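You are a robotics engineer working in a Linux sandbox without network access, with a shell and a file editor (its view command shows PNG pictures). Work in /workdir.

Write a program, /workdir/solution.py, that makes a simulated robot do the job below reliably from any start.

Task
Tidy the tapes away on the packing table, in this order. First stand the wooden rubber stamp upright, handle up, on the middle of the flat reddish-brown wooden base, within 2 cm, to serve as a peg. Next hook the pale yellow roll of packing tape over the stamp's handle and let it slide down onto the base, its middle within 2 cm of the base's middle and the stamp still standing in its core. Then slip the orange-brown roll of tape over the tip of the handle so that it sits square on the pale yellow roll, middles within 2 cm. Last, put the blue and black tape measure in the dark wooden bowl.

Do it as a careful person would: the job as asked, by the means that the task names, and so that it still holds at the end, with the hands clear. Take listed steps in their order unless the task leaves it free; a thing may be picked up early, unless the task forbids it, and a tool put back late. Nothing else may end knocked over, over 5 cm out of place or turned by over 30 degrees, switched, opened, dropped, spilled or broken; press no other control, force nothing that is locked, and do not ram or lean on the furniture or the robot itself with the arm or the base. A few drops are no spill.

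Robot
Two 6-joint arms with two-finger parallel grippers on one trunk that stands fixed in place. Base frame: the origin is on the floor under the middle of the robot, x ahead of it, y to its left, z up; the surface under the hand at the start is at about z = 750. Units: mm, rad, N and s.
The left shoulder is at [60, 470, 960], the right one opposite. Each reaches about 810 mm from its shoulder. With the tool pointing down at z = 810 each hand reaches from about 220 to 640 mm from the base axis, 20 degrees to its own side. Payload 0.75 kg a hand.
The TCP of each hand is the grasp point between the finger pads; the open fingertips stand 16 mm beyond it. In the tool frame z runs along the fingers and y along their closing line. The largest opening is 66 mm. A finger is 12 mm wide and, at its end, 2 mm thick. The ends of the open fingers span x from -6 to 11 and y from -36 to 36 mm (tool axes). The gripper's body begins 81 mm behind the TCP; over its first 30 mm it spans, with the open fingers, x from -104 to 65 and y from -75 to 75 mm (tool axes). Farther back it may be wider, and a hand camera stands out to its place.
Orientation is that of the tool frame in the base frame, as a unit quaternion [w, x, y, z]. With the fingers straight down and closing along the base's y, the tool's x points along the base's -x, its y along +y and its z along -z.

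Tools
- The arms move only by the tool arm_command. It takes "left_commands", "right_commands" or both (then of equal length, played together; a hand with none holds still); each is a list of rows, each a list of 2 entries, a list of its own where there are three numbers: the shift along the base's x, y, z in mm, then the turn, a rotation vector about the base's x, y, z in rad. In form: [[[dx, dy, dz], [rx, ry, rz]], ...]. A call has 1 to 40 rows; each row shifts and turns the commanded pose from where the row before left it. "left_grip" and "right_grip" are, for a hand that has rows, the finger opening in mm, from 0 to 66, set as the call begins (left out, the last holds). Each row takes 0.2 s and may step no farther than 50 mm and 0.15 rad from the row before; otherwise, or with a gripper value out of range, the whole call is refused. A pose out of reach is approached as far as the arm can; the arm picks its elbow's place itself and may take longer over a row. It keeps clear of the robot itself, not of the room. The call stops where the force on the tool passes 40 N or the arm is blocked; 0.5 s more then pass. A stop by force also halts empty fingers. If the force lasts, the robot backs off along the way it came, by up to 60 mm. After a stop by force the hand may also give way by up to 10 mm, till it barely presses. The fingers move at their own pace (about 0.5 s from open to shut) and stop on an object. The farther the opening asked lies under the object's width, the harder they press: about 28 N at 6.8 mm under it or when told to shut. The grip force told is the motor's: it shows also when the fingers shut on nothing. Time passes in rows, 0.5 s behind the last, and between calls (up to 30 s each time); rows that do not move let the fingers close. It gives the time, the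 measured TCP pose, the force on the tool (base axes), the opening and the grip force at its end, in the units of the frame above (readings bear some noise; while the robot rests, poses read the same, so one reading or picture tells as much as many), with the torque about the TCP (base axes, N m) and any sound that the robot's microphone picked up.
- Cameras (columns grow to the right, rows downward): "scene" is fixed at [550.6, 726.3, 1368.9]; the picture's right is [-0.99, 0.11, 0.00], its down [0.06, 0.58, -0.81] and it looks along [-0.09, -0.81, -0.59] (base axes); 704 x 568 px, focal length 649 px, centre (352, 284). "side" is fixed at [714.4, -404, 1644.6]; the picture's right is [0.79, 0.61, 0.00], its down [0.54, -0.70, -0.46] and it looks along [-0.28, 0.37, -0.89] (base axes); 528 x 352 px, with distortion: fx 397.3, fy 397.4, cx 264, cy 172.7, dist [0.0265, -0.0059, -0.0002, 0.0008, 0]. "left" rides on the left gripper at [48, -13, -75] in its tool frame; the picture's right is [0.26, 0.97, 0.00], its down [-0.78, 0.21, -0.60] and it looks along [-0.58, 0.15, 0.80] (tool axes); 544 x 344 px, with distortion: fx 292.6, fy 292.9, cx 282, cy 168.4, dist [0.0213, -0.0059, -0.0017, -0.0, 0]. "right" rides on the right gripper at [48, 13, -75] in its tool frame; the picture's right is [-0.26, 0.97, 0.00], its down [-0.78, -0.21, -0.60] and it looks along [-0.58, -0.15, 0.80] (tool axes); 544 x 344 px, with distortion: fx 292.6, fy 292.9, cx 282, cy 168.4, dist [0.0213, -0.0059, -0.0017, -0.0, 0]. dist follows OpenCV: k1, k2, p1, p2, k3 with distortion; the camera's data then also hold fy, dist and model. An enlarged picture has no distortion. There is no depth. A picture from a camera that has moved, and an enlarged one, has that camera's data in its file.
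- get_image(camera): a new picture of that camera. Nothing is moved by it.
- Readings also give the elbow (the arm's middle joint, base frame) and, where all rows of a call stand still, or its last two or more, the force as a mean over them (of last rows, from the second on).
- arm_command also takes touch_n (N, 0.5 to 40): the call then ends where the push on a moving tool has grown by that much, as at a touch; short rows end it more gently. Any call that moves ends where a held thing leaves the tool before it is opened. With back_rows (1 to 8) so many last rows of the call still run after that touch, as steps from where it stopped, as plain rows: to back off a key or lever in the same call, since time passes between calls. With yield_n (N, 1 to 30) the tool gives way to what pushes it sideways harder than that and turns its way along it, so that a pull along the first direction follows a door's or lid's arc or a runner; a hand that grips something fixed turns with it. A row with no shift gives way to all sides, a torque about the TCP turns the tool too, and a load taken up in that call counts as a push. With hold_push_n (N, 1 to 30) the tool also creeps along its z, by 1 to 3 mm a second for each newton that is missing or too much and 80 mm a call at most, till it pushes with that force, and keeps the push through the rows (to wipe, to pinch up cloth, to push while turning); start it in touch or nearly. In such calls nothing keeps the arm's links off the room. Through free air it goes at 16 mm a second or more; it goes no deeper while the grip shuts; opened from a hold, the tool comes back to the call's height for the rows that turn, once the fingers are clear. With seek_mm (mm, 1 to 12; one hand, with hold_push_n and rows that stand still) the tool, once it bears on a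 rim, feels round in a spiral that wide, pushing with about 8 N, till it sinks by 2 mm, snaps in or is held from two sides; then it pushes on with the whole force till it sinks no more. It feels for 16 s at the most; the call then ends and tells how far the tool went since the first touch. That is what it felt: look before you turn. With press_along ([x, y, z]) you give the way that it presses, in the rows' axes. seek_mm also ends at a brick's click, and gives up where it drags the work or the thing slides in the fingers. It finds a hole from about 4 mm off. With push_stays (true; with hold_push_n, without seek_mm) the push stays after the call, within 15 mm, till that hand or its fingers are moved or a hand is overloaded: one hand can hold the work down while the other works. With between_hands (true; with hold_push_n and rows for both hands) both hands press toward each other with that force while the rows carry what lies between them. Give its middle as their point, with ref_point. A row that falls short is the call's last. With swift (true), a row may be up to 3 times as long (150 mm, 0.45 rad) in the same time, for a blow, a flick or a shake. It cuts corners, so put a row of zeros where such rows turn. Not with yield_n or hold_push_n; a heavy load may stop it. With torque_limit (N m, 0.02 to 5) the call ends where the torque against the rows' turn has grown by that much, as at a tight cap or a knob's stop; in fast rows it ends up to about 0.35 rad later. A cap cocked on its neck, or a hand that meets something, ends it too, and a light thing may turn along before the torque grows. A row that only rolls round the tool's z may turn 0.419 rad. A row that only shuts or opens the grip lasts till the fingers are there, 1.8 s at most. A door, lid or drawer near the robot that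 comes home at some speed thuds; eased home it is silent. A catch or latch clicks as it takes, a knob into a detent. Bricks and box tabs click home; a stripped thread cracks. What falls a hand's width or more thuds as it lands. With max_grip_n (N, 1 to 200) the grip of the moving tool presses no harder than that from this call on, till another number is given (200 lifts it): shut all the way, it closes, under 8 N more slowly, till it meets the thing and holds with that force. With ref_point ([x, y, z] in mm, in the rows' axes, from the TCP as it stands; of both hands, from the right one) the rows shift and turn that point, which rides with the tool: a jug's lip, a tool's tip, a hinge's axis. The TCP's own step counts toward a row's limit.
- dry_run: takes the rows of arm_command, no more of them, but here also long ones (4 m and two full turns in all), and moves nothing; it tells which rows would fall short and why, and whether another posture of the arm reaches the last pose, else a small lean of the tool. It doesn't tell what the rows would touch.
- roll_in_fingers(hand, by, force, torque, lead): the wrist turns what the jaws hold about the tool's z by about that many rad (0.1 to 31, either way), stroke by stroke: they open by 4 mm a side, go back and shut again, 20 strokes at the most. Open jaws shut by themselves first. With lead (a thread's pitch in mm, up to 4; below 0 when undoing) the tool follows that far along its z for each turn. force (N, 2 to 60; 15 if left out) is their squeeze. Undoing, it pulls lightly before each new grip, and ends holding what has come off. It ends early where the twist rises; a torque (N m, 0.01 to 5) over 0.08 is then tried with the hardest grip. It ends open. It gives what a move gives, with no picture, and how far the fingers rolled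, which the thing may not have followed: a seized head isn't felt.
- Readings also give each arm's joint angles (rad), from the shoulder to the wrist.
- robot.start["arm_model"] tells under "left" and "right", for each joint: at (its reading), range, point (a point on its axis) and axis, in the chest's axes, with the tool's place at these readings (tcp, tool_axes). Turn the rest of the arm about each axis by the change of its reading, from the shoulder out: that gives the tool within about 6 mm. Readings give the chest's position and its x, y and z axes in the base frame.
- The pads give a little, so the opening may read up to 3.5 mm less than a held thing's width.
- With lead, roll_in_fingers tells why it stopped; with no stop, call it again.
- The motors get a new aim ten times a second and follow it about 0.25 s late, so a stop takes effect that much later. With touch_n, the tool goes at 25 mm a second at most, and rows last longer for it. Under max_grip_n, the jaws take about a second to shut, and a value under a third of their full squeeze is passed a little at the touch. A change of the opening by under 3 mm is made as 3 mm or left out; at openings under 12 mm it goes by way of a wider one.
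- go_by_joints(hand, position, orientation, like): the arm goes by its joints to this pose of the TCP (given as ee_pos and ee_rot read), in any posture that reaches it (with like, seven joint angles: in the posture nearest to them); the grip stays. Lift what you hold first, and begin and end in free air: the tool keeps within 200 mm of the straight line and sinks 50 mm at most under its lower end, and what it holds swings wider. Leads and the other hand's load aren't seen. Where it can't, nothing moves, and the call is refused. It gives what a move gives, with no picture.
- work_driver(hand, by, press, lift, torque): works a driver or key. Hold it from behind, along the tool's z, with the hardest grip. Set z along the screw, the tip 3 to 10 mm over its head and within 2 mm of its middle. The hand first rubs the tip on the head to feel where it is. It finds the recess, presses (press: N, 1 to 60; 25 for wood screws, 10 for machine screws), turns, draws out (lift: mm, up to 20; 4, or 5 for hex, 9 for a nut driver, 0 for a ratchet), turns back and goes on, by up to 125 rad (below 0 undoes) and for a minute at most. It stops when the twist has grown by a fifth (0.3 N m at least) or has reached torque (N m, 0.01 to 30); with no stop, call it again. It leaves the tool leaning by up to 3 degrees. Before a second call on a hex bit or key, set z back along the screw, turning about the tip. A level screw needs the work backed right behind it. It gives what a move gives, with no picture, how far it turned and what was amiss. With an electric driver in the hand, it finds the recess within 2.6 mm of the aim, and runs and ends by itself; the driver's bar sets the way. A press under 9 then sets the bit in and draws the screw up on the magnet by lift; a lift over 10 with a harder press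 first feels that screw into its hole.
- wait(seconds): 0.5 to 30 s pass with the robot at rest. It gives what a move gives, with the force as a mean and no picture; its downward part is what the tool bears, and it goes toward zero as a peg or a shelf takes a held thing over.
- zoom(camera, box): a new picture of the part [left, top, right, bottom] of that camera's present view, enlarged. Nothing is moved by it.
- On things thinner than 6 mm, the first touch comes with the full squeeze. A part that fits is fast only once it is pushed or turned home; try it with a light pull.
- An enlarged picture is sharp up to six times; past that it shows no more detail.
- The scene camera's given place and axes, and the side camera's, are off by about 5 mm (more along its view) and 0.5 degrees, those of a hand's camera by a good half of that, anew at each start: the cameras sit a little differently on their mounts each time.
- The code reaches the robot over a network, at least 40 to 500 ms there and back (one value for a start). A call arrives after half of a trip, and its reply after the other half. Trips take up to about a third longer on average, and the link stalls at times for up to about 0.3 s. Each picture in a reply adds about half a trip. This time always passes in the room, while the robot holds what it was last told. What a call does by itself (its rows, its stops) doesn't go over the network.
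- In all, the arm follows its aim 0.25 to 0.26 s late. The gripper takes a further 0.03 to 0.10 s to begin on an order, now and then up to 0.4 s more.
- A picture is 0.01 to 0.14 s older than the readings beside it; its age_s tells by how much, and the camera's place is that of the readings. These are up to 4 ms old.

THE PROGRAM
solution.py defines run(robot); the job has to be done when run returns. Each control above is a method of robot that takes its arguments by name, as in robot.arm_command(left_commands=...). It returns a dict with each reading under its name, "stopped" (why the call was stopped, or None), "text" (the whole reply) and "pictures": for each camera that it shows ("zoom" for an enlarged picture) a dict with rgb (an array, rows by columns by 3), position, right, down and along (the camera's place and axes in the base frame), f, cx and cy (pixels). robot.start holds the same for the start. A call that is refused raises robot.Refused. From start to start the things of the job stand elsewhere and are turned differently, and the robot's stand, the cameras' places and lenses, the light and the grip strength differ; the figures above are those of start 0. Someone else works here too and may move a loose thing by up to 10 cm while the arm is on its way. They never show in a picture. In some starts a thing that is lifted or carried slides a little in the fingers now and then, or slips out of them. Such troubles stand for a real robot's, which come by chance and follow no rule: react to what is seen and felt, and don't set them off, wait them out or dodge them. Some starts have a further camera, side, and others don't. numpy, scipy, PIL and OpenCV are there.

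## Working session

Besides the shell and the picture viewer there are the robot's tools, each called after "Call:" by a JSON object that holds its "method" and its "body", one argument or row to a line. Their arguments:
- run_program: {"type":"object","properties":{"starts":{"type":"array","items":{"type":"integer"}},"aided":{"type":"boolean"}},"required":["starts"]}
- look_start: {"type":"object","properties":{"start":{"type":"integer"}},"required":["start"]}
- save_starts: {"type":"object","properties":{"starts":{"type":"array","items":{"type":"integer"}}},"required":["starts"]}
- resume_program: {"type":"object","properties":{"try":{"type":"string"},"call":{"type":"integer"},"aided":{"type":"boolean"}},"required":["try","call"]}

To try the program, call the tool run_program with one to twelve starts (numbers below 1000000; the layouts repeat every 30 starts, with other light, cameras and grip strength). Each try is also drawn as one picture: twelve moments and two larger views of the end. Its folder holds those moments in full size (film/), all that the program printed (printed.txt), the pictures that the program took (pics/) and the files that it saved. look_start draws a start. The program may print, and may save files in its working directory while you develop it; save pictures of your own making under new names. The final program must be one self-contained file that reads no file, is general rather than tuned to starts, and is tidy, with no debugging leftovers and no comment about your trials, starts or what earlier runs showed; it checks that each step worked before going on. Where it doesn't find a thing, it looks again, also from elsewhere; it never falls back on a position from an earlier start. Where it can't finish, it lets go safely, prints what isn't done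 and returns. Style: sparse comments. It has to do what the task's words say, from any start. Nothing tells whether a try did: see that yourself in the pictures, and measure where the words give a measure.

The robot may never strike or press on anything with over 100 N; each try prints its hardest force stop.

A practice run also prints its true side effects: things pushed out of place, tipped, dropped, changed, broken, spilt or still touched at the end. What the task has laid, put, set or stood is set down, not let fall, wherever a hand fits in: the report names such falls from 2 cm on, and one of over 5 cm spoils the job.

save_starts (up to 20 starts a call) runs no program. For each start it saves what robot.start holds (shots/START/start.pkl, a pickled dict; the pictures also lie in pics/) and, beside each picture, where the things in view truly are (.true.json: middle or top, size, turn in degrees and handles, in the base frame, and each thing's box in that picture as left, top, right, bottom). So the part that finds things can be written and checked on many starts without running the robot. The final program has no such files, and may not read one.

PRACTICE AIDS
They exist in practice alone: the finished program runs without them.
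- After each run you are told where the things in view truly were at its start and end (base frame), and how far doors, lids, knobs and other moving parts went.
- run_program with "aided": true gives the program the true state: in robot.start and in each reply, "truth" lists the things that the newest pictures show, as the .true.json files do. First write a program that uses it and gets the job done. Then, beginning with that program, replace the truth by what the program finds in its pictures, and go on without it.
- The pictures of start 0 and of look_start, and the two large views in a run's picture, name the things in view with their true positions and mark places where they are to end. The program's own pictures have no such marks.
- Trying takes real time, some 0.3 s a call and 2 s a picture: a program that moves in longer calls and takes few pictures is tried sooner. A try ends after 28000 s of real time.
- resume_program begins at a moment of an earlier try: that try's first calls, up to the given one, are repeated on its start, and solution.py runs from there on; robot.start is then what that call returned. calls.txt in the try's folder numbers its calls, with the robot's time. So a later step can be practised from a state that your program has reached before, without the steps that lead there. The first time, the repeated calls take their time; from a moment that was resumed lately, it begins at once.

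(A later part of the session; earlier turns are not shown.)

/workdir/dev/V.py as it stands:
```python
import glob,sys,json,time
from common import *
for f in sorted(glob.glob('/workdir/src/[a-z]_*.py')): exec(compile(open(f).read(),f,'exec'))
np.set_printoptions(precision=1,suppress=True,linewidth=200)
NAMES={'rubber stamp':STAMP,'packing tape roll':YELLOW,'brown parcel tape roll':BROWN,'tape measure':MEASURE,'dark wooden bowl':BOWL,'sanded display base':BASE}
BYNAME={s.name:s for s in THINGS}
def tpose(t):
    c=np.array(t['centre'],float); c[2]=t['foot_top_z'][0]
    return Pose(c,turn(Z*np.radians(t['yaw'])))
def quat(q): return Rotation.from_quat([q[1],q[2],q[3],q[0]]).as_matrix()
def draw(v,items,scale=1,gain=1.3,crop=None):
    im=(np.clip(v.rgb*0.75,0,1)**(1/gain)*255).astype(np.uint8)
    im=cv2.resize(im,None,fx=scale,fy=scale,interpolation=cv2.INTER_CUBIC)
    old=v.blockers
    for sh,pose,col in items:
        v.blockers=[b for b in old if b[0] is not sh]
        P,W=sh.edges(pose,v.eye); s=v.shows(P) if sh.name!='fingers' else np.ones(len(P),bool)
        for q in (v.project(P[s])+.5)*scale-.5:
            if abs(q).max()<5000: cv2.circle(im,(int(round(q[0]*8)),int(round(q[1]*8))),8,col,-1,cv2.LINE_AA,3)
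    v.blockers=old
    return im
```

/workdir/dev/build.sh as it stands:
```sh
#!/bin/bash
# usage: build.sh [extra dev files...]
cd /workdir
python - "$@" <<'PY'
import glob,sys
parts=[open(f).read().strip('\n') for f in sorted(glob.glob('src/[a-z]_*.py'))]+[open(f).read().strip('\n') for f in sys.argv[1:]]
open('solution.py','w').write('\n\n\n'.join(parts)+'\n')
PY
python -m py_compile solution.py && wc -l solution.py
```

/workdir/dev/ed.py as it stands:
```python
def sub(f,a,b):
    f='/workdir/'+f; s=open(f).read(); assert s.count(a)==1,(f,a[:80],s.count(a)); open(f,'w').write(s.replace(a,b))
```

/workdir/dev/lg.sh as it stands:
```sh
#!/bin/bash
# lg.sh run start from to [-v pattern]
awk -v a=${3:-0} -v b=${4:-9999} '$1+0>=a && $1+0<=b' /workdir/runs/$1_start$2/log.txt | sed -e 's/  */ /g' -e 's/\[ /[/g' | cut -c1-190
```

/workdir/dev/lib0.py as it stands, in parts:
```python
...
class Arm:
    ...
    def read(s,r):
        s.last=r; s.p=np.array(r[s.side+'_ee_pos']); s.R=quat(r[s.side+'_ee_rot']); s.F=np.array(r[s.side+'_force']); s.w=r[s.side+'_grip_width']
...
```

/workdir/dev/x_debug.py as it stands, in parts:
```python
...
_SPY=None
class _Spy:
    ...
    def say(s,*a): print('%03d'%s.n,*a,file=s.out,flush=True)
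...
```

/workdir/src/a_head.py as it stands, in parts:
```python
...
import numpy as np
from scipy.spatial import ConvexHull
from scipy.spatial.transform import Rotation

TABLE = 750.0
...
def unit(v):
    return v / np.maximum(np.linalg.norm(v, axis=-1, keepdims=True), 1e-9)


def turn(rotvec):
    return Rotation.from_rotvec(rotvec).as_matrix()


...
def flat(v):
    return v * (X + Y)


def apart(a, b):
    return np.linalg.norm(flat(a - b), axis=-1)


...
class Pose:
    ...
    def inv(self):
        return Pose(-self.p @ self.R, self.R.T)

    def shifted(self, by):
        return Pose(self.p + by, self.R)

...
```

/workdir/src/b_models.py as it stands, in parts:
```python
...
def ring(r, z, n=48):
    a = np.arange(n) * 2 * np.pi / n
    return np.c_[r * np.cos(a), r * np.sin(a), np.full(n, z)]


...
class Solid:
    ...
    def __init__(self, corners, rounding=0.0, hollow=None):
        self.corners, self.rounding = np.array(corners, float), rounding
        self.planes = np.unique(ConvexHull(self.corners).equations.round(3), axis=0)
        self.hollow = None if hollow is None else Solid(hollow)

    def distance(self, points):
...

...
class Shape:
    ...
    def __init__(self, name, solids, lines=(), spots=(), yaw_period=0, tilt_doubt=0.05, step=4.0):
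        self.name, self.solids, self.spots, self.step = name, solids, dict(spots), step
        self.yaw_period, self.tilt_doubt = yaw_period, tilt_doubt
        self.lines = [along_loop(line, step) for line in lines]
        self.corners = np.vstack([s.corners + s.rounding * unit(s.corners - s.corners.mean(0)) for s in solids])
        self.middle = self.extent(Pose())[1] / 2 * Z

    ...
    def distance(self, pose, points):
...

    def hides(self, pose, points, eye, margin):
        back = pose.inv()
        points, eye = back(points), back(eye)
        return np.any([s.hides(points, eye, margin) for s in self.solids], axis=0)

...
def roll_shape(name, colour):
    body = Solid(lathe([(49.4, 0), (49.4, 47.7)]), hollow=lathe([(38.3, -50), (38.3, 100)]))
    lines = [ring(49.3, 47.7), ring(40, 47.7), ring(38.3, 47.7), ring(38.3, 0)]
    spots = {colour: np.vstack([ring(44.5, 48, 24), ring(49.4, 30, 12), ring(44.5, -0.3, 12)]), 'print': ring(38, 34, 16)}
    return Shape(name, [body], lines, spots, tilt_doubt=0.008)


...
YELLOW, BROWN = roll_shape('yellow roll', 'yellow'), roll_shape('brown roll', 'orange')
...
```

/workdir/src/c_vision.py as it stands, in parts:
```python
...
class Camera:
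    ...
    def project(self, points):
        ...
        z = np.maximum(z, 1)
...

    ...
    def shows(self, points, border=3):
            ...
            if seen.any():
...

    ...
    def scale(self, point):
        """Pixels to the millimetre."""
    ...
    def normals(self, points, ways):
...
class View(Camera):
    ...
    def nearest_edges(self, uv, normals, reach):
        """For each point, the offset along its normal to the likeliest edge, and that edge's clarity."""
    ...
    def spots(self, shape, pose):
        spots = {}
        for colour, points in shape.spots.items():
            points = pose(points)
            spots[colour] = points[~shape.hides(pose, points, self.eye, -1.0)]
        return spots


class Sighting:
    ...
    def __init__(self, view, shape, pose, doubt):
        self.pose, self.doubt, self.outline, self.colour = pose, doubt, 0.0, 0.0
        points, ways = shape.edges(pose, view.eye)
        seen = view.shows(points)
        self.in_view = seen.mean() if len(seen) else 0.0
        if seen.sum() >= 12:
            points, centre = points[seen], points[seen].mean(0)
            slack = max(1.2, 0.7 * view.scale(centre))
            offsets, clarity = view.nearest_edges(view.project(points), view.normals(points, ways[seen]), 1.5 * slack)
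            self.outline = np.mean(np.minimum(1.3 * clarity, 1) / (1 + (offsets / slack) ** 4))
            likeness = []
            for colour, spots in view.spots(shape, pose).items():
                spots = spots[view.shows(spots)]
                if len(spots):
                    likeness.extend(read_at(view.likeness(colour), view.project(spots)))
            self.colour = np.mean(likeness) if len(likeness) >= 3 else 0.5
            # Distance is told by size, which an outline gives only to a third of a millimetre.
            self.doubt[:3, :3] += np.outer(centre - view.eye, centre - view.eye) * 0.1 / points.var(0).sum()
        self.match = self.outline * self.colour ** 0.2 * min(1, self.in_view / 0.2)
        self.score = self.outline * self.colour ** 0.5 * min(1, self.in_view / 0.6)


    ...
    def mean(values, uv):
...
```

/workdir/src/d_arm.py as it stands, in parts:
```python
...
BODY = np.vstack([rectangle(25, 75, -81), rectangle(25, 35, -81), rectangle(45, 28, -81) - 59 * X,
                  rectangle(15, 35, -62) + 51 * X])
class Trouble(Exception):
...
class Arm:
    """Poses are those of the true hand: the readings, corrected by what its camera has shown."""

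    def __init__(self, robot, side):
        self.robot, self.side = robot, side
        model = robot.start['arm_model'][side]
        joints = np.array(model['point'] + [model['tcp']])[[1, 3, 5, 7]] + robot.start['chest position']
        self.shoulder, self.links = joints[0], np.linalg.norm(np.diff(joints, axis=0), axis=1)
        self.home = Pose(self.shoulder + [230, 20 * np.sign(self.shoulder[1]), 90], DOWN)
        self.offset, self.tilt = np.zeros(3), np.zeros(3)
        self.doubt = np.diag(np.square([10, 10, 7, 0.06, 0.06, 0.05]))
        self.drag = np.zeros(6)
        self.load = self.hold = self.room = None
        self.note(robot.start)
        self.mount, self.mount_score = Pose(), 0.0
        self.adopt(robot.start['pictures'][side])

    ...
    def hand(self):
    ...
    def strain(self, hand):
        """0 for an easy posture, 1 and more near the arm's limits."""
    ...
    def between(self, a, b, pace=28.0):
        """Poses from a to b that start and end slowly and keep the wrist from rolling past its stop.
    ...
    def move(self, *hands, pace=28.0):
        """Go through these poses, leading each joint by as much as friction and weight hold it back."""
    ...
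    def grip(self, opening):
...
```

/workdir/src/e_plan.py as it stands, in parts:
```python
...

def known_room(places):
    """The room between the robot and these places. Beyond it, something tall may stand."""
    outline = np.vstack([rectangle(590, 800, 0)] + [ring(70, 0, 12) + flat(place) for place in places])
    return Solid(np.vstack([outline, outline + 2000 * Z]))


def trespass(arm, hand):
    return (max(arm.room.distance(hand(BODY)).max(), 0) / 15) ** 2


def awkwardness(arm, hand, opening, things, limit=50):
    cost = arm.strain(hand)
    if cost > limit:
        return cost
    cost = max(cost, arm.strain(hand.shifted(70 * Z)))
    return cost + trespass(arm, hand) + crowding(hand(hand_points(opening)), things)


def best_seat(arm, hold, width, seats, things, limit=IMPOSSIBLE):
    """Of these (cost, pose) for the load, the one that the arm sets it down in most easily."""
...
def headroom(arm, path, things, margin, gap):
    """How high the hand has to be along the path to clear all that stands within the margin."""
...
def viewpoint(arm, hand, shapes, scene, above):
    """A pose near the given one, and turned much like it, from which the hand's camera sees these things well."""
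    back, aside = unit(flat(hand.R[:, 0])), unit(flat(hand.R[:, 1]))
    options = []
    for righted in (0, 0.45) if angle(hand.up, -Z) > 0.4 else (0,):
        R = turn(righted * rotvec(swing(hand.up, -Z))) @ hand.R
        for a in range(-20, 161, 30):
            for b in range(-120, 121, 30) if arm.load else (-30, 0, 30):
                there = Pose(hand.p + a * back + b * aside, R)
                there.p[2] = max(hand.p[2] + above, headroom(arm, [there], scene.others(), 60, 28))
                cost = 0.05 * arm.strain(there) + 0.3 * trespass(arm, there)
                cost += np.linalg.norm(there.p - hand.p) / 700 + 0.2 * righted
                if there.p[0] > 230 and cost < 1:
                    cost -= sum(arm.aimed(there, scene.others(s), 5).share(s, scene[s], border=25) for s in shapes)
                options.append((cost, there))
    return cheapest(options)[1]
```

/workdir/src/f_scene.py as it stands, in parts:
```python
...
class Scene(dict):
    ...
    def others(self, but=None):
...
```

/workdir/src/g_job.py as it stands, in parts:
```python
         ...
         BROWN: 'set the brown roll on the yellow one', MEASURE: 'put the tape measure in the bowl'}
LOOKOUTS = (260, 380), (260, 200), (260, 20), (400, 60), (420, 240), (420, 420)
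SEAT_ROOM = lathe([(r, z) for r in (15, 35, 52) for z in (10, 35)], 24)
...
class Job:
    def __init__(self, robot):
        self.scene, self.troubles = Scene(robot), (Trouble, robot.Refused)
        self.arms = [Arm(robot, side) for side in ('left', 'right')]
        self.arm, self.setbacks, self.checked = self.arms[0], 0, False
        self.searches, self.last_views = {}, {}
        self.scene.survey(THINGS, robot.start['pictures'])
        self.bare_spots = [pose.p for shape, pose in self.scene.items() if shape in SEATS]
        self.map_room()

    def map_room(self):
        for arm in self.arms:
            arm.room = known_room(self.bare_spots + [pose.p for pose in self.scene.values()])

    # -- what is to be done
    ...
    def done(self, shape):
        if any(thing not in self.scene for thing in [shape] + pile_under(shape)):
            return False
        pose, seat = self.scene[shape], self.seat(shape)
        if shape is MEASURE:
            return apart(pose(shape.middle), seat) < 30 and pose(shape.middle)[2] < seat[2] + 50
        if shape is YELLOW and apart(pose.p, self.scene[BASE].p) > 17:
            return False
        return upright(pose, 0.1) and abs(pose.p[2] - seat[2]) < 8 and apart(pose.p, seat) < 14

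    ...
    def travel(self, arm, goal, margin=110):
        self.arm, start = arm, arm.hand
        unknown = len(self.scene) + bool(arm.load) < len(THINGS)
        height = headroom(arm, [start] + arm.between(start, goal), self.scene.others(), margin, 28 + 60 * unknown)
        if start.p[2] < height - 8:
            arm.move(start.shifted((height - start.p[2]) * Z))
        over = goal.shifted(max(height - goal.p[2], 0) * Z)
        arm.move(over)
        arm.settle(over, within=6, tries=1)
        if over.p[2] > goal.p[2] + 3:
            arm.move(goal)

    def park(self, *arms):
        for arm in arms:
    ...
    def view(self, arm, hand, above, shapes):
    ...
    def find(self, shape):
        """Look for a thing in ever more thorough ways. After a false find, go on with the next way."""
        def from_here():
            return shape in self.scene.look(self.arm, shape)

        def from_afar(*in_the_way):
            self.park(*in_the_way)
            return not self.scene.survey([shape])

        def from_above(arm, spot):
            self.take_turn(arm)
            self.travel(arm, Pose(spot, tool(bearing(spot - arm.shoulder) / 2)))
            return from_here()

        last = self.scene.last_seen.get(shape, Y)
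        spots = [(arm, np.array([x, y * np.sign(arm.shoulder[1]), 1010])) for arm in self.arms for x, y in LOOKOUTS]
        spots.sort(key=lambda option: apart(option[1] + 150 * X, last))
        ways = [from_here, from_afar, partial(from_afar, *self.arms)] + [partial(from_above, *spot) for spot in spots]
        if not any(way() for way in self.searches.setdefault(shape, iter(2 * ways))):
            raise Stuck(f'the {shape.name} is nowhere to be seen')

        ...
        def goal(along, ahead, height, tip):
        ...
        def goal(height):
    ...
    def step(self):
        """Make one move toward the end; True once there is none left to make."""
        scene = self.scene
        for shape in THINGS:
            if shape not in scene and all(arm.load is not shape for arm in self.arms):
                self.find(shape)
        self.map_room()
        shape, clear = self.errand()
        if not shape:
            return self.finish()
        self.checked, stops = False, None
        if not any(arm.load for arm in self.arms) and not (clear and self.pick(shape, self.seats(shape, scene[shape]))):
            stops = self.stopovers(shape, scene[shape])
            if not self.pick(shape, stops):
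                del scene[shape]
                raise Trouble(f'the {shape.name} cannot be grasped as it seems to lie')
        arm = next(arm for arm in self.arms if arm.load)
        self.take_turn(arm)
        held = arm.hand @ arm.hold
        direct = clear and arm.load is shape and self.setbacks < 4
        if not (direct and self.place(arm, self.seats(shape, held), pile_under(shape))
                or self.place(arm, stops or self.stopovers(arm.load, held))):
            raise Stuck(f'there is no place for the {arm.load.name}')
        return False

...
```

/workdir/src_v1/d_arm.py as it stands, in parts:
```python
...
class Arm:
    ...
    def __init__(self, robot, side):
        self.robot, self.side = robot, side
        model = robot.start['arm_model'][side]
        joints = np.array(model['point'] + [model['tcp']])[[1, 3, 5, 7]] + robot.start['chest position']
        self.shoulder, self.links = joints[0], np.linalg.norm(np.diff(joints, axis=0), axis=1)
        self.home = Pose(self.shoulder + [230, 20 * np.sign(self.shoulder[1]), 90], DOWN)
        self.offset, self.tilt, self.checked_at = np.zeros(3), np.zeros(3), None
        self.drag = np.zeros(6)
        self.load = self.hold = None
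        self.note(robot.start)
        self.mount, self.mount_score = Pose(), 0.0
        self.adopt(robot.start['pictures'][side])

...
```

View /workdir/dev/a.png

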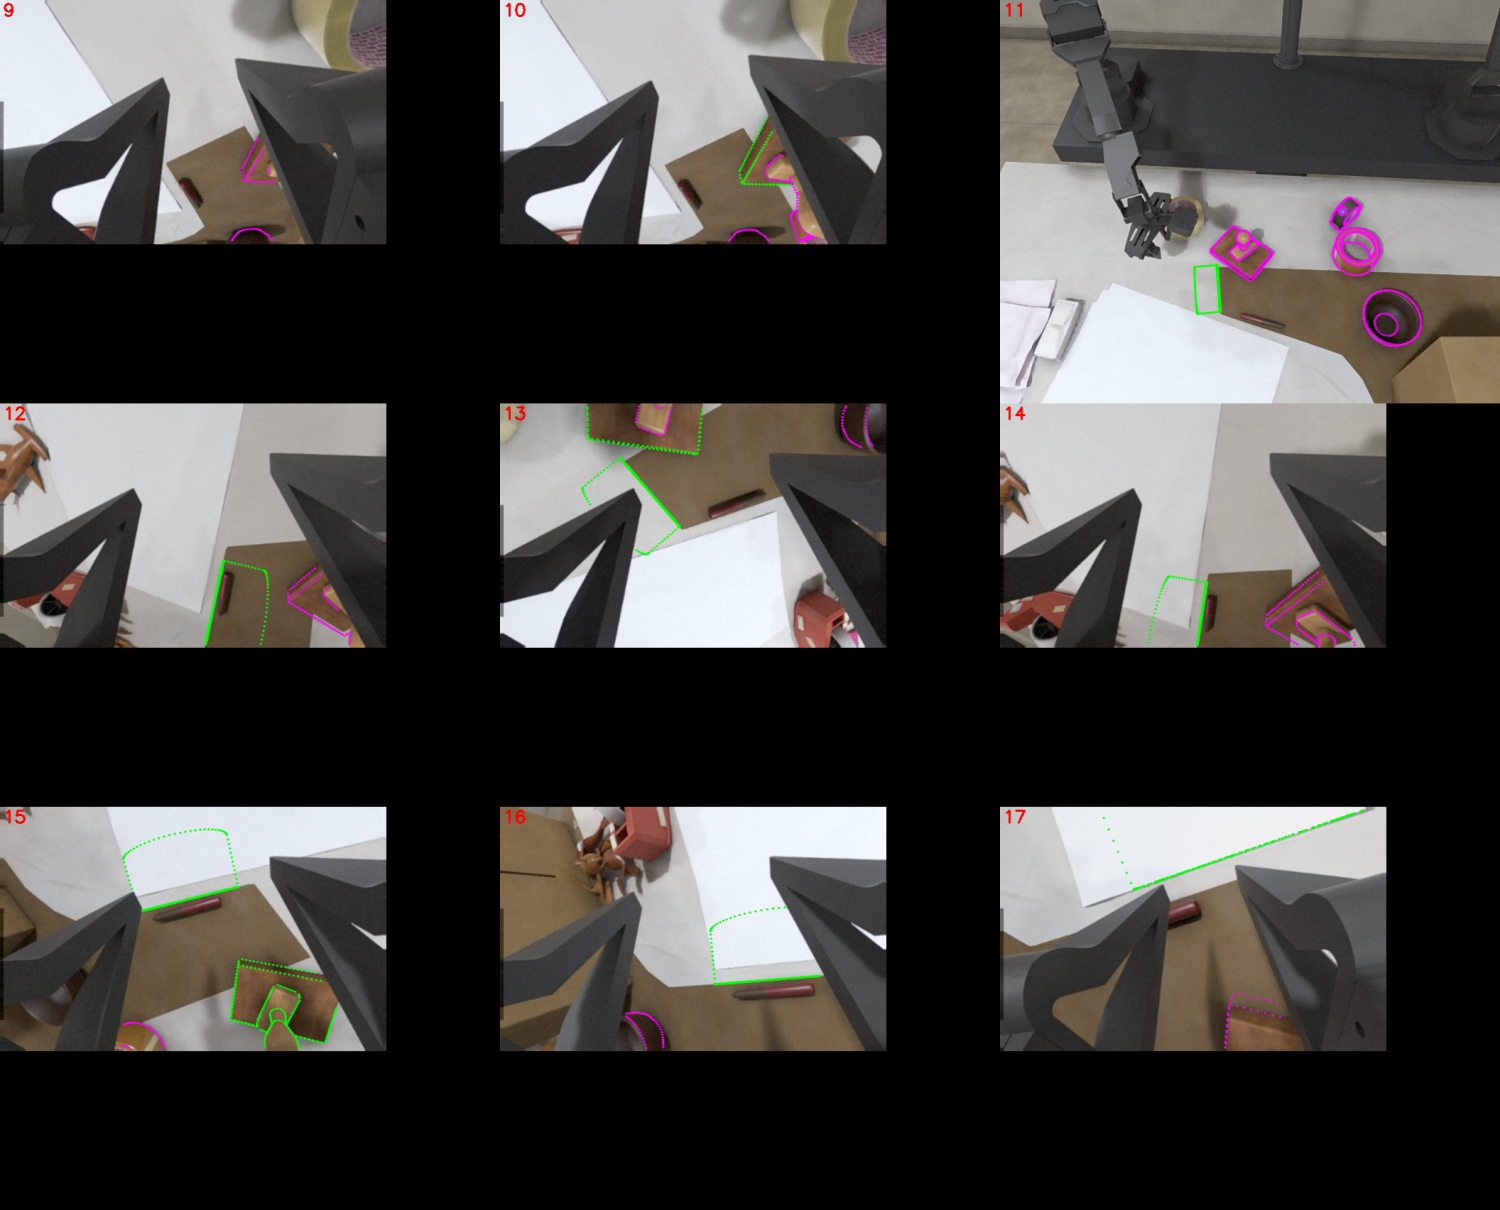

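```bash
cd /workdir/dev; ./lg.sh 016 25 12 27 | cut -c1-150; for s in 20 11 19; do ./lg.sh 016 $s 10 45 | grep -A22 'PLACE' | head -24 | grep -E 'TRUE stamp|REL' | tail -7 | cut -c1-130; echo; done
```

```text
012 #3 | dtilt [0. 0. 0.] doff [0. 0. 0.]
012 load [1.9 -0.1 26.2] d [-0.2 -0.1 -0.3] tilt 0.4 0.90/0.68/0.80
012 PLACE right
013 mv r 4 [0 0 43] -> [360.9 -461.8 883.4] F [0 0 -12] w 29.0 
013 TRUE stamp [359, -460, 858] yaw 90 tilt 3 foot 817
014 mv r 25 [-60 429 -5] -> [307.2 -37.8 885.2] F [-10 -20 -2] w 28.3 
014 TRUE stamp [304, -37, 861] yaw 134 tilt 5 foot 820
015 mv r 2 [-7 3 0] -> [301.1 -32.9 885.4] F [-10 -20 -3] w 28.3 
015 TRUE stamp [297, -32, 862] yaw 134 tilt 6 foot 820
016 mv r 2 [2 -6 -14] -> [301.6 -35.5 875.5] F [2 5 6] w 28.3 
016 TRUE stamp [298, -34, 852] yaw 134 tilt 6 foot 810
017 #4 base 0.95/0.91/0.49 | dtilt [0.1 -0.1 -0.4] doff [-1.4 1. -1.3]
017 load [2.2 0.3 23.6] d [0.3 0.4 -2.6] tilt 0.8 0.71/0.63/0.80 REL dist 130 err [-1.9 1.3 -0.7] true tilt 6
018 mv r 9 [118 -56 -15] -> [416.5 -91.8 855.4] F [-16 -18 0] w 28.3 
018 TRUE stamp [413, -91, 832] yaw 135 tilt 5 foot 790
019 mv r 2 [0 -3 -13] -> [419.1 -93.1 846.8] F [3 4 6] w 28.3 
019 TRUE stamp [416, -92, 823] yaw 135 tilt 5 foot 781
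020 #5 base 0.99/0.86/0.20 | dtilt [0.3 -0.5 0.2] doff [0.1 -1.2 0.6]
020 load [2.4 0.6 24. ] d [0.2 0.3 0.4] tilt 0.6 0.64/0.85/0.76 REL dist 2 err [-2.1 2.6 -0.2] true tilt 5
021 mv r 2 [-1 5 0] -> [418.4 -92.4 843.7] F [-9 -11 3] w 28.3 
021 TRUE stamp [415, -92, 820] yaw 135 tilt 5 foot 778
022 #6 | dtilt [0. 0. 0.] doff [0. 0. 0.]
022 load [2.6 0.1 23.8] d [0.1 -0.5 -0.2] tilt 1.4 0.64/0.85/0.76
023 mv r 5 [-1 -2 -20] -> [418.7 -89.4 834.3] F [-2 -1 14] w 28.3 
023 TRUE stamp [415, -89, 811] yaw 135 tilt 5 foot 770
024 mv r 2 [0 2 7] -> [419.1 -89. 834. ] F [5 6 10] w 28.2 
025 mv r 3 [0 0 0] -> [419.2 -88.9 834.2] F [0 1 0] w 37.2 
025 TRUE stamp [415, -87, 809] yaw 135 tilt 0 foot 770
026 mv r 8 [4 4 82] -> [420.5 -88.1 885.7] F [-2 -2 -10] w 37.2 
026 INSPECT stamp
027 mv r 3 [0 0 0] -> [421.6 -87.2 890.8] F [14 14 -2] w 66.0 
014 TRUE stamp [377, 1, 861] yaw 34 tilt 2 foot 821
015 load [12. 0.5 24.3] d [0.8 0.5 -0.7] tilt 2.3 0.86/0.66/0.69 REL dist 87 err [1.4 2.2 1.2] true tilt 2
016 TRUE stamp [442, -55, 833] yaw 31 tilt 1 foot 793
017 TRUE stamp [443, -55, 820] yaw 31 tilt 1 foot 780
018 load [11.9 0.5 24.6] d [-0.2 -0.1 0.3] tilt 0.4 0.82/0.81/0.70 REL dist 0 err [1.2 1.2 -0.5] true tilt 1
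019 TRUE stamp [443, -55, 818] yaw 31 tilt 1 foot 778
021 TRUE stamp [444, -53, 809] yaw 31 tilt 1 foot 770

018 load [12.4 -0.5 24.4] d [-0.1 -0.3 -0.1] tilt 1.5 0.84/0.67/0.71 REL dist 139 err [-1.4 -1.3 -3.9] true tilt 1
019 TRUE stamp [421, -22, 833] yaw 45 tilt 1 foot 793
020 TRUE stamp [423, -20, 825] yaw 45 tilt 1 foot 786
021 load [12.7 -0.3 23.9] d [0.3 0.2 -0.5] tilt 0.7 0.79/0.64/0.72 REL dist 4 err [0.1 0.6 0.3] true tilt 1
022 TRUE stamp [426, -20, 821] yaw 45 tilt 1 foot 782
024 load [12.7 -0.3 23.9] d [-0. -0. -0.] tilt 0.5 0.83/0.63/0.71 REL dist 1 err [0.7 0.6 0. ] true tilt 1
025 TRUE stamp [426, -18, 809] yaw 46 tilt 0 foot 770

017 TRUE stamp [415, -11, 834] yaw 61 tilt 1 foot 794
018 TRUE stamp [415, -12, 822] yaw 61 tilt 0 foot 782
019 load [13.1 -0.7 24. ] d [0.6 0.2 -1.2] tilt 0.3 0.80/0.73/0.75 REL dist 4 err [-0.3 0.5 0.9] true tilt 0
020 TRUE stamp [419, -14, 821] yaw 60 tilt 0 foot 782
021 TRUE stamp [420, -14, 819] yaw 60 tilt 1 foot 779
022 load [13. -0.7 24.1] d [-0.1 -0. 0.1] tilt 0.3 0.80/0.72/0.75 REL dist 0 err [0.3 0.8 0.3] true tilt 1
023 TRUE stamp [422, -12, 809] yaw 60 tilt 0 foot 770
```

```bash
cd /workdir/dev; python - <<'E'
from ed import sub
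m='src/b_models.py'
sub(m,"""        self.name, self.solids, self.spots, self.step = name, solids, dict(spots), step
""","""        self.name, self.solids, self.step = name, solids, step
        self.spots = {colour: (points, self.outward(points)) for colour, points in dict(spots).items()}
""")
sub(m,"""    def hides(self, pose, points, eye, margin):
        back = pose.inv()""","""    def outward(self, points):
        return unit(np.stack([self.distance(Pose(-a), points) - self.distance(Pose(a), points) for a in (X, Y, Z)], 1))

    def hides(self, pose, points, eye, margin):
        back = pose.inv()""")
sub(m,"ring(49.4, 30, 12), ring(44.5, -0.3, 12)]), 'print'","ring(49.4, 32, 14), ring(49.4, 16, 14), ring(44.5, -0.3, 24)]),\n             'print'")
v='src/c_vision.py'
sub(v,"""        for colour, points in shape.spots.items():
            points = pose(points)
            spots[colour] = points[~shape.hides(pose, points, self.eye, -1.0)]
""","""        for colour, (points, outward) in shape.spots.items():
            points = pose(points)
            facing = np.sum(unit(self.eye - points) * (outward @ pose.R.T), 1) > 0.2
            spots[colour] = points[facing & ~shape.hides(pose, points, self.eye, -1.0)]
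""")
sub(v,"""            slack = max(1.2, 0.7 * view.scale(centre))
            offsets, clarity = view.nearest_edges(view.project(points), view.normals(points, ways[seen]), 1.5 * slack)
            self.outline = np.mean(np.minimum(1.3 * clarity, 1) / (1 + (offsets / slack) ** 4))
""","""            uv, slack = view.project(points), max(1.2, 0.7 * view.scale(centre))
            offsets, clarity = view.nearest_edges(uv, view.normals(points, ways[seen]), 1.5 * slack)
            # Lines that fall together in the picture count once.
            crowd = np.exp(-(cdist(uv, uv) / (0.6 * shape.step * view.scale(centre))) ** 2).sum(1)
            self.outline = np.average(np.minimum(1.3 * clarity, 1) / (1 + (offsets / slack) ** 4), weights=1 / crowd)
""")
sub('src/a_head.py',"from scipy.spatial import ConvexHull\n","from scipy.spatial import ConvexHull\nfrom scipy.spatial.distance import cdist\n")
p='src/e_plan.py'
s=open('/workdir/'+p).read(); a=s.index('def known_room'); b=s.index('def awkwardness')
sub(p,s[a:b],'''def trespass(arm, hand):
    """The cost of reaching beyond the near part of the table and the arm's ways to the things: the rest is unknown."""
    points = flat(hand(BODY) - arm.shoulder)
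    beyond = points[:, 0] + arm.shoulder[0] - 590
    for way in (flat(place - arm.shoulder) for place in arm.places):
        along = (points @ way / (way @ way)).clip(0, 1)
        beyond = np.minimum(beyond, apart(points, along[:, None] * way) - 70)
    return (max(beyond.max(), 0) / 15) ** 2


''')
sub(p,"cost = 0.05 * arm.strain(there)","cost = 0.12 * arm.strain(there)")
sub('src/d_arm.py',"self.load = self.hold = self.room = None","self.load, self.hold, self.places = None, None, []")
g='src/g_job.py'
sub(g,"""        self.map_room()

    def map_room(self):
        for arm in self.arms:
            arm.room = known_room(self.bare_spots + [pose.p for pose in self.scene.values()])
""","")
sub(g,"""        self.map_room()
        shape, clear""","""        shape, clear""")
sub('src/d_arm.py',"self.load, self.hold, self.places = None, None, []","self.load = self.hold = None")
sub('src/d_arm.py',"""    def __init__(self, robot, side):
        self.robot, self.side = robot, side
""","""    def __init__(self, robot, side, places):
        self.robot, self.side, self.places = robot, side, places
""")
sub(p,"for place in arm.places)","for place in arm.places.values())")
sub(g,"Arm(robot, side) for","Arm(robot, side, self.scene.last_seen) for")
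sub(g,"""        over = goal.shifted(max(height - goal.p[2], 0) * Z)
        arm.move(over)
""","""        over = goal.shifted(max(height - goal.p[2], 0) * Z)
        path = arm.between(arm.hand, over)
        worst = max(path, key=partial(trespass, arm))
        if trespass(arm, worst) > max(trespass(arm, start), trespass(arm, over)) + 2:
            arm.move(worst.shifted(60 * unit(flat(arm.shoulder - worst.p))))
        arm.move(over)
""")
sub(g,"""        def from_afar(*in_the_way):
            self.park(*in_the_way)
""","""        def from_afar():
            self.park(*self.arms)
""")
sub(g,"""        last = self.scene.last_seen.get(shape, Y)
        spots = [(arm, np.array([x, y * np.sign(arm.shoulder[1]), 1010])) for arm in self.arms for x, y in LOOKOUTS]
        spots.sort(key=lambda option: apart(option[1] + 150 * X, last))
        ways = [from_here, from_afar, partial(from_afar, *self.arms)] + [partial(from_above, *spot) for spot in spots]
""","""        last = self.scene.last_seen.get(shape, 600 * X + 200 * Y)
        spots = [(arm, np.array([x, y * np.sign(arm.shoulder[1]), 990])) for arm in self.arms for x, y in LOOKOUTS]
        spots.sort(key=lambda option: apart(option[1] + 120 * X, last))
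        ways = [partial(from_above, *spot) for spot in spots]
        ways = [from_here, ways[0], from_afar] + ways[1:]
""")
sub(g,"LOOKOUTS = (260, 380), (260, 200), (260, 20), (400, 60), (420, 240), (420, 420)","LOOKOUTS = (260, 400), (260, 280), (260, 160), (260, 20), (400, 80), (420, 240), (420, 420)")
sub(g,"""            return False
        anchors = [scene[thing].p for thing in pile[:1]]
""","""            return False
        # The arm gives a little outward as it sets a thing down.
        seat = seat.shifted(2.5 * unit(flat(arm.shoulder - seat.p)) * (shape is not YELLOW))
        anchors = [scene[thing].p for thing in pile[:1]]
""")
E
grep -n "Arm(" *.py | grep -v "^t[0-9]" | head; cat replay.py
```

```text
x_motion.py:5:    arms=[Arm(robot,s) for s in ('left','right')]
x_motion2.py:4:    arms=[Arm(robot,s) for s in ('left','right')]
# replay logged looks: replay.py run[:start[:idx,idx]] ... ; -v prints each; -d draws
from V import *
class Fake:
    def __init__(s,pic): s.pic=pic; s.start={'pictures':{}}
    def get_image(s,camera): return {'pictures':{camera:s.pic}}
def restore(r):
    q=r['pre']; rb=Fake(r['pic']); sc=Scene(rb)
    for n,p in q['world'].items(): sc.put(BYNAME[n],Pose(*p),q['slack'][n],n in q['askew'])
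    a=Arm.__new__(Arm); a.robot=rb; a.side=q['side']; a.shoulder=np.array([60,470 if a.side=='left' else -470,960.]); a.links=np.array([306,300,200.])
    a.reading=Pose(*q['reading']); a.offset=q['offset'].copy(); a.tilt=q['tilt'].copy(); a.doubt=q['doubt'].copy(); a.mount=Pose(*q['mount']); a.mount_score=q['mount_score']; a.width=q['width']
    a.load=BYNAME[q['load']] if q['load'] else None; a.hold=Pose(*q['hold']) if q['load'] else None
    return sc,a,[BYNAME[n] for n in q['wanted']]
if __name__=='__main__':
    args=[a for a in sys.argv[1:] if a[0]!='-']; V='-v' in sys.argv; D='-d' in sys.argv
    rel={}; ims=[]; M=[]
    hunts=[]; h0=Scene.hunt
    def h(self,view,shape,*a):
        r=h0(self,view,shape,*a); hunts.append((shape.name[:5],r)); return r
    Scene.hunt=h
    for arg in args:
        run,*rest=arg.split(':')
        for d in sorted(glob.glob('/workdir/runs/%s_start%s'%(run,rest[0] if rest else '*'))):
            if not glob.glob(d+'/log.pkl'): continue
            L=logof(d+'/log.pkl')
            for i,r in enumerate(L):
                if not r['side'] or len(rest)>1 and str(i) not in rest[1].split(','): continue
                sc,a,w=restore(r); hunts.clear(); found=sc.look(a,*w); T=r['truth']
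                txt='%s #%d '%(d.split('/')[-1],i)+' '.join('%s%s %.2f/%.2f/%.2f'%(s.name[:5],'~' if s in sc.askew else '',g.outline,g.colour,g.in_view) for s,g in found.items())
                M+=[(s.name,g.match) for s,g in found.items()]
                odd=bool(hunts)
                if hunts: txt+=' HUNT %s'%hunts
                for s in found:
                    if s.name in T and np.linalg.norm(sc[s](s.middle)-T[s.name]['centre'])>30: txt+=' WRONG '+s.name; odd=True
                if a.load:
                    sup=SEATS[a.load][0]; P=a.hand@a.hold
                    if set(pile_under(a.load))&set(found) and sup in sc and sup.name in T and a.load.name in T:
                        est=P(a.load.middle)-sc[sup](sup.middle); e=(est-np.array(T[a.load.name]['centre'])+T[sup.name]['centre'])@turn(bearing(a.hand.R[:,1])*Z)
                        rel.setdefault((a.load.name[:5],'near' if apart(est,0*Z)<30 else 'far'),[]).append(np.r_[e,np.degrees(angle(P.up,Z))-T[a.load.name]['tilt']]); txt+=' REL %s'%e
                        odd|=np.linalg.norm(e)>8
                if V or odd: print(txt)
                if D:
                    v=a.view; items=[(s,p,(0,255,0) if s in found else (255,0,255)) for s,p in sc.items()]+([(a.load,a.hand@a.hold,(0,200,255))] if a.load else [])
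                    a.aimed(a.hand,sc.others()); im=draw(v,items); cv2.putText(im,str(i),(4,22),0,.8,(255,0,0),2); ims.append(im)
    for k,v in sorted(rel.items()): v=np.array(v); print(k,len(v),'mean',v.mean(0),'sd',v.std(0))
    if not V:
        for s in THINGS: print(s.name,np.round(np.percentile([m for n,m in M if n==s.name] or [0],[0,10,50]),2).tolist(),end='; ')
    if D: n=len(ims); cols=1 if n==1 else 2 if n<=4 else 3; montage(ims,cols,'/workdir/dev/a.png',min(1.4,1500/(cols*544)))
```

```bash
cd /workdir/dev; export OMP_NUM_THREADS=1; (python replay.py 015 016:8 016:9 > /tmp/a.txt 2>&1 & python replay.py 016:25 016:10 016:11 016:19 016:20 016:29 > /tmp/b.txt 2>&1; wait); cut -c1-170 /tmp/a.txt /tmp/b.txt
```

```text
015_start1 #15 brown 0.84/0.95/0.88 HUNT [('brown', np.True_)]
015_start17 #14 stamp 0.75/0.68/0.70 yello 0.85/0.91/0.71 base 0.73/0.18/0.31 HUNT [('base', np.False_)]
015_start4 #18 base 0.74/0.50/0.40 yello 0.81/0.77/0.38 brown 0.91/0.98/0.43 HUNT [('brown', np.True_)]
015_start4 #25 brown 0.78/0.92/0.88 base 0.75/0.40/0.32 HUNT [('base', np.False_)]
015_start4 #29 bowl 0.82/0.92/0.29 REL [-0.7 -0.4  8. ]
015_start5 #28 bowl 0.85/0.75/0.88 tape ~ 0.63/0.89/0.96 HUNT [('tape ', np.False_)]
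015_start6 #28 bowl 0.73/0.68/0.79 tape ~ 0.64/0.64/0.91 HUNT [('tape ', np.False_)]
016_start8 #31 bowl 0.84/0.84/0.75 tape  0.65/0.95/0.89 HUNT [('tape ', np.True_)]
016_start9 #25 bowl 0.70/0.96/0.57 REL [3.2 7.4 0.3]
('brown', 'far') 8 mean [ 0.3  0.4 -0.3 -0.1] sd [1.1 2.4 1.1 0.5]
('brown', 'near') 2 mean [0.4 0.2 0.8 1.2] sd [1.  0.9 1.  1.9]
('stamp', 'far') 9 mean [ 1.5 -0.3 -0.2  0.3] sd [1.3 1.2 1.6 0.7]
('stamp', 'near') 15 mean [ 1.2  0.8 -0.4 -0.3] sd [1.7 1.3 0.8 0.4]
('tape ', 'far') 8 mean [0.5 0.8 2.5 2.5] sd [2.  3.3 3.1 8. ]
('tape ', 'near') 10 mean [-0.5  1.2  1.4  0.5] sd [1.6 2.2 1.3 4.3]
('yello', 'far') 9 mean [0.6 0.  0.1 0.2] sd [1.4 1.1 1.4 0.9]
('yello', 'near') 13 mean [-0.1  0.9  1.9 -0.2] sd [0.7 1.5 1.9 1. ]
base [0.52, 0.75, 0.93]; bowl [0.62, 0.68, 0.8]; stamp [0.62, 0.68, 0.77]; yellow roll [0.71, 0.75, 0.82]; brown roll [0.72, 0.77, 0.84]; tape measure [0.59, 0.65, 0.75];
016_start25 #9  HUNT [('yello', np.False_)]
016_start25 #10 base 0.94/1.00/0.46 HUNT [('yello', np.False_)]
016_start25 #12  HUNT [('yello', np.False_)]
016_start25 #13 base 0.92/0.93/0.51 HUNT [('yello', np.False_)]
016_start25 #14  HUNT [('yello', np.False_)]
016_start25 #15 base 0.91/0.83/0.68 stamp 0.77/0.81/0.85 HUNT [('yello', np.False_)]
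016_start25 #16  HUNT [('yello', np.False_)]
016_start25 #17 yello~ 0.80/0.50/0.78 HUNT [('yello', np.True_)] WRONG yellow roll
016_start25 #18 base 0.90/0.70/0.77 stamp 0.80/0.64/0.75 HUNT [('yello', np.False_)]
016_start25 #19  HUNT [('yello', np.False_)]
016_start25 #20  HUNT [('yello', np.False_)]
016_start25 #27 stamp 0.81/0.20/0.46 HUNT [('stamp', np.False_)] REL [1.1 0.3 0. ]
016_start10 #25 tape  0.78/0.99/0.59 HUNT [('tape ', np.True_)]
016_start10 #29 tape  0.84/1.00/0.52 HUNT [('tape ', np.True_)]
016_start10 #36 bowl 0.82/0.72/0.80 tape  0.69/0.74/0.96 HUNT [('tape ', np.True_)]
016_start11 #13 stamp 0.76/0.31/0.41 HUNT [('stamp', np.False_)] REL [-0.3  1.2  0.5]
016_start19 #9  HUNT [('yello', np.False_)]
016_start19 #10  HUNT [('yello', np.False_)]
016_start19 #29 bowl 0.71/0.77/0.20 REL [-16.8  -5.6   1.1]
016_start19 #30 bowl 0.67/0.82/0.22 REL [ -9.6   6.1 -10.6]
016_start20 #25 bowl 0.73/0.91/0.44 REL [-0.8 -3.7 12.4]
016_start20 #26 bowl 0.89/0.70/0.23 REL [-3.8  1.1  8.1]
016_start29 #9  HUNT [('yello', np.False_)]
016_start29 #10  HUNT [('yello', np.False_)]
016_start29 #17 stamp 0.71/0.57/0.52 HUNT [('stamp', np.True_)] REL [-0.2  0.5  0.6]
('brown', 'far') 6 mean [-0.3 -1.3  0.8  0.3] sd [0.7 2.1 1.1 0.8]
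('brown', 'near') 1 mean [ 0.7 -0.8  0.5 -1.2] sd [0. 0. 0. 0.]
('stamp', 'far') 7 mean [ 0.9  0.6 -0.2 -0.7] sd [1.7 1.4 1.  1.9]
('stamp', 'near') 10 mean [ 0.6  0.9  0.2 -0.7] sd [1.2 0.5 0.6 1.3]
('tape ', 'far') 6 mean [-3.9 -0.5  3.6  4.3] sd [5.8 3.2 4.7 6.2]
('tape ', 'near') 9 mean [-1.8  1.2  1.2  0.7] sd [3.3 1.9 4.9 2.2]
('yello', 'far') 6 mean [0.1 0.6 0.1 0. ] sd [1.4 1.8 0.9 0.8]
('yello', 'near') 11 mean [-0.7  1.   1.9 -0.4] sd [1.  0.9 1.5 0.8]
base [0.63, 0.73, 0.92]; bowl [0.65, 0.69, 0.84]; stamp [0.59, 0.7, 0.79]; yellow roll [0.69, 0.75, 0.81]; brown roll [0.76, 0.78, 0.84]; tape measure [0.63, 0.64, 0.78];
```

```bash
cd /workdir/dev; ./lg.sh 016 10 102 135 | cut -c1-140 | grep -E 'mv|TRUE|TROU' | cut -c1-110 | head -48; ./lg.sh 015 4 72 76 | cut -c1-120
```

```text
102 mv l 3 [0 0 0] -> [334.2 344.1 798.5] F [1 1 5] w 31.6 
102 TRUE tape [331, 341, 783] yaw -108 tilt 1 foot 750
103 mv l 5 [7 -5 40] -> [333.9 344.1 826.5] F [-1 1 -13] w 31.6 
103 TRUE tape [330, 341, 811] yaw -108 tilt 0 foot 778
105 mv l 4 [0 0 55] -> [335.9 342.8 883.1] F [1 2 1] w 0.0 stopped in row 4 (left hand): the held thing left t
105 TRUE tape [338, 345, 783] yaw -108 tilt 1 foot 750
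105 TROUBLE the left arm stopped in row 4 (left hand): the held thing left the tool; the commanded pose is now
106 mv l 3 [0 0 0] -> [335.1 341.9 882.9] F [-2 0 -2] w 11.9 
108 mv l 3 [0 0 0] -> [335.6 342.4 883.1] F [-1 0 2] w 66.0 
109 mv l 5 [-19 -67 4] -> [315.8 278.6 887.7] F [-8 8 0] w 66.0 
111 mv l 3 [0 0 0] -> [315.5 277.3 888. ] F [-7 8 -1] w 66.0 
112 mv l 6 [21 74 -24] -> [338.1 348.6 866.7] F [2 -2 4] w 66.0 
113 mv l 2 [0 -2 -15] -> [339.6 347.8 853.8] F [2 -1 6] w 66.0 
115 mv l 7 [-3 -4 -50] -> [338. 343.6 802.9] F [3 0 6] w 66.0 
116 mv l 3 [0 0 0] -> [338.2 343.2 802.5] F [0 2 9] w 32.0 
117 mv l 5 [6 -5 40] -> [337.3 342.9 829.5] F [0 2 -13] w 32.0 
117 TRUE tape [336, 344, 810] yaw -108 tilt 1 foot 776
119 mv l 5 [0 0 62] -> [339.2 341.1 889.9] F [1 2 2] w 0.0 stopped in row 5 (left hand): the held thing left t
119 TRUE tape [338, 339, 783] yaw -111 tilt 1 foot 750
119 TROUBLE the left arm stopped in row 5 (left hand): the held thing left the tool; the commanded pose is now
120 mv l 3 [0 0 0] -> [338.3 340.1 889.7] F [-3 1 -1] w 11.9 
122 mv l 3 [0 0 0] -> [339.1 340.7 890.1] F [0 0 2] w 65.6 
123 mv l 5 [-28 -69 -1] -> [310.3 276. 889.1] F [-7 9 -2] w 65.6 
125 mv l 3 [0 0 0] -> [310.4 275.5 889.3] F [-6 8 0] w 65.6 
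126 mv l 6 [26 71 -24] -> [338.2 341.4 868.9] F [1 -2 7] w 65.6 
127 mv l 2 [0 2 -16] -> [338.1 344.1 852. ] F [2 -2 6] w 65.6 
129 mv l 7 [-1 -3 -51] -> [338.2 341.7 800.7] F [2 -2 7] w 65.6 
130 mv l 3 [0 0 0] -> [337.9 341.9 800.2] F [0 0 8] w 31.6 
130 TRUE tape [335, 340, 783] yaw -111 tilt 1 foot 750
131 mv l 5 [7 -5 40] -> [337.4 341.6 827.8] F [0 0 -12] w 31.6 
131 TRUE tape [334, 340, 811] yaw -110 tilt 0 foot 777
133 mv l 5 [0 0 56] -> [337.9 340.9 882.8] F [1 1 -13] w 31.6 
133 TRUE tape [335, 338, 865] yaw -111 tilt 0 foot 832
134 mv l 31 [160 35 -7] -> [499.5 373.4 881.7] F [-15 2 -3] w 31.6 
134 TRUE tape [499, 375, 860] yaw 114 tilt 1 foot 826
135 mv l 2 [-3 0 14] -> [498. 374.4 882.1] F [19 -2 -7] w 32.0 
135 TRUE tape [499, 377, 855] yaw 114 tilt 3 foot 821
072 mv l 3 [0 0 0] -> [404.5 120.3 796.3] F [5 -2 9] w 12.2 
072 TRUE brown [361, 129, 774] yaw -135 tilt 0 foot 750
073 mv l 5 [7 -5 52] -> [403.9 121.4 818.9] F [-1 1 -11] w 12.2 
073 TRUE brown [360, 130, 797] yaw -135 tilt 1 foot 772
074 #17 | dtilt [0. 0. 0.] doff [0. 0. 0.]
074 load [6.4 -43.3 18.7] d [-0.9 0.6 1.7] tilt 1.0 0.84/0.62/0.24
074 PLACE left
075 mv l 7 [-2 2 105] -> [406. 119.9 923.5] F [-1 0 -1] w 0.0 stopped in row 7 (left hand): the held thing left the tool
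075 TRUE brown [409, 103, 774] yaw -150 tilt 0 foot 750
075 TROUBLE the left arm stopped in row 7 (left hand): the held thing left the tool; the commanded pose is now the measu
075 RECOVER
076 mv l 3 [0 0 0] -> [406.1 120.1 923.4] F [-4 3 -2] w 11.9 
```

```bash
cd /workdir/dev; python - <<'E'
from ed import sub
v='src/c_vision.py'
s=open('/workdir/'+v).read(); a=s.index("        seen = view.shows(points)\n        self.in_view"); b=s.index("            likeness = []")
sub(v,s[a:b],"""        uv, seen, scale = view.project(points), view.shows(points), view.scale(pose(shape.middle))
        # Lines that fall together in the picture count once.
        weights = 1 / np.exp(-(cdist(uv, uv) / (0.6 * shape.step * scale)) ** 2).sum(1)
        self.in_view = weights[seen].sum() / max(weights.sum(), 1)
        if seen.sum() >= 12:
            points, centre, slack = points[seen], points[seen].mean(0), max(1.2, 0.7 * scale)
            offsets, clarity = view.nearest_edges(uv[seen], view.normals(points, ways[seen]), 1.5 * slack)
            self.outline = np.average(np.minimum(1.3 * clarity, 1) / (1 + (offsets / slack) ** 4), weights=weights[seen])
""")
sub(v,"if len(likeness) >= 3 else 0.5","if len(likeness) >= 3 else 0.35")
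E
cat > x_drop.py <<'E'
_DROPPED=[]
_place=Job.place
def _dropping_place(job,arm,seats,pile=()):
    shape=arm.load
    if shape.name[:5] in DROP and _DROPPED.count(shape)<1:
        _DROPPED.append(shape)
        rng=np.random.default_rng(int(abs(_SPY.start['left_ee_pos'][0])*10)+len(_DROPPED)+SEED)
        seat=best_seat(arm,arm.hold,arm.width,seats,job.scene.others())[1]
        goal=seat@arm.hold.inv(); t=rng.uniform(*WAY)
        path=arm.between(arm.hand,goal); P=path[int(t*(len(path)-1))]
        a=rng.uniform(0,6.28); tilt=rng.uniform(*TILT)
        P=Pose(P.p,turn(tilt*np.array([np.cos(a),np.sin(a),0]))@P.R)
        P.p[2]=headroom(arm,[P],job.scene.others(),60,rng.uniform(20,50))
        job.travel(arm,P); arm.load=None; arm.grip(arm.width+25); arm.move(arm.hand.shifted(15*Z)); arm.grip(0); arm.load=shape
        _SPY.say('DROP',shape.name,'t %.2f tilt %.2f'%(t,tilt))
        raise Trouble('dropped '+shape.name)
    return _place(job,arm,seats,pile)
Job.place=_dropping_place
DROP=('stamp','yello','brown','tape '); WAY=(0,0.7); TILT=(0.3,0.7); SEED=0
E
cd ..; dev/build.sh dev/x_debug.py dev/x_drop.py; cd dev; OMP_NUM_THREADS=1 python replay.py 016:25:17,27,9 -v
```

```text
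1485 solution.py
016_start25 #9  HUNT [('yello', np.False_)]
016_start25 #17  HUNT [('yello', np.False_)]
016_start25 #27 stamp 0.81/0.20/0.42 HUNT [('stamp', np.False_)] REL [1.1 0.3 0. ]
('yello', 'near') 1 mean [ 1.1  0.3  0.  -0.9] sd [0. 0. 0. 0.]
```

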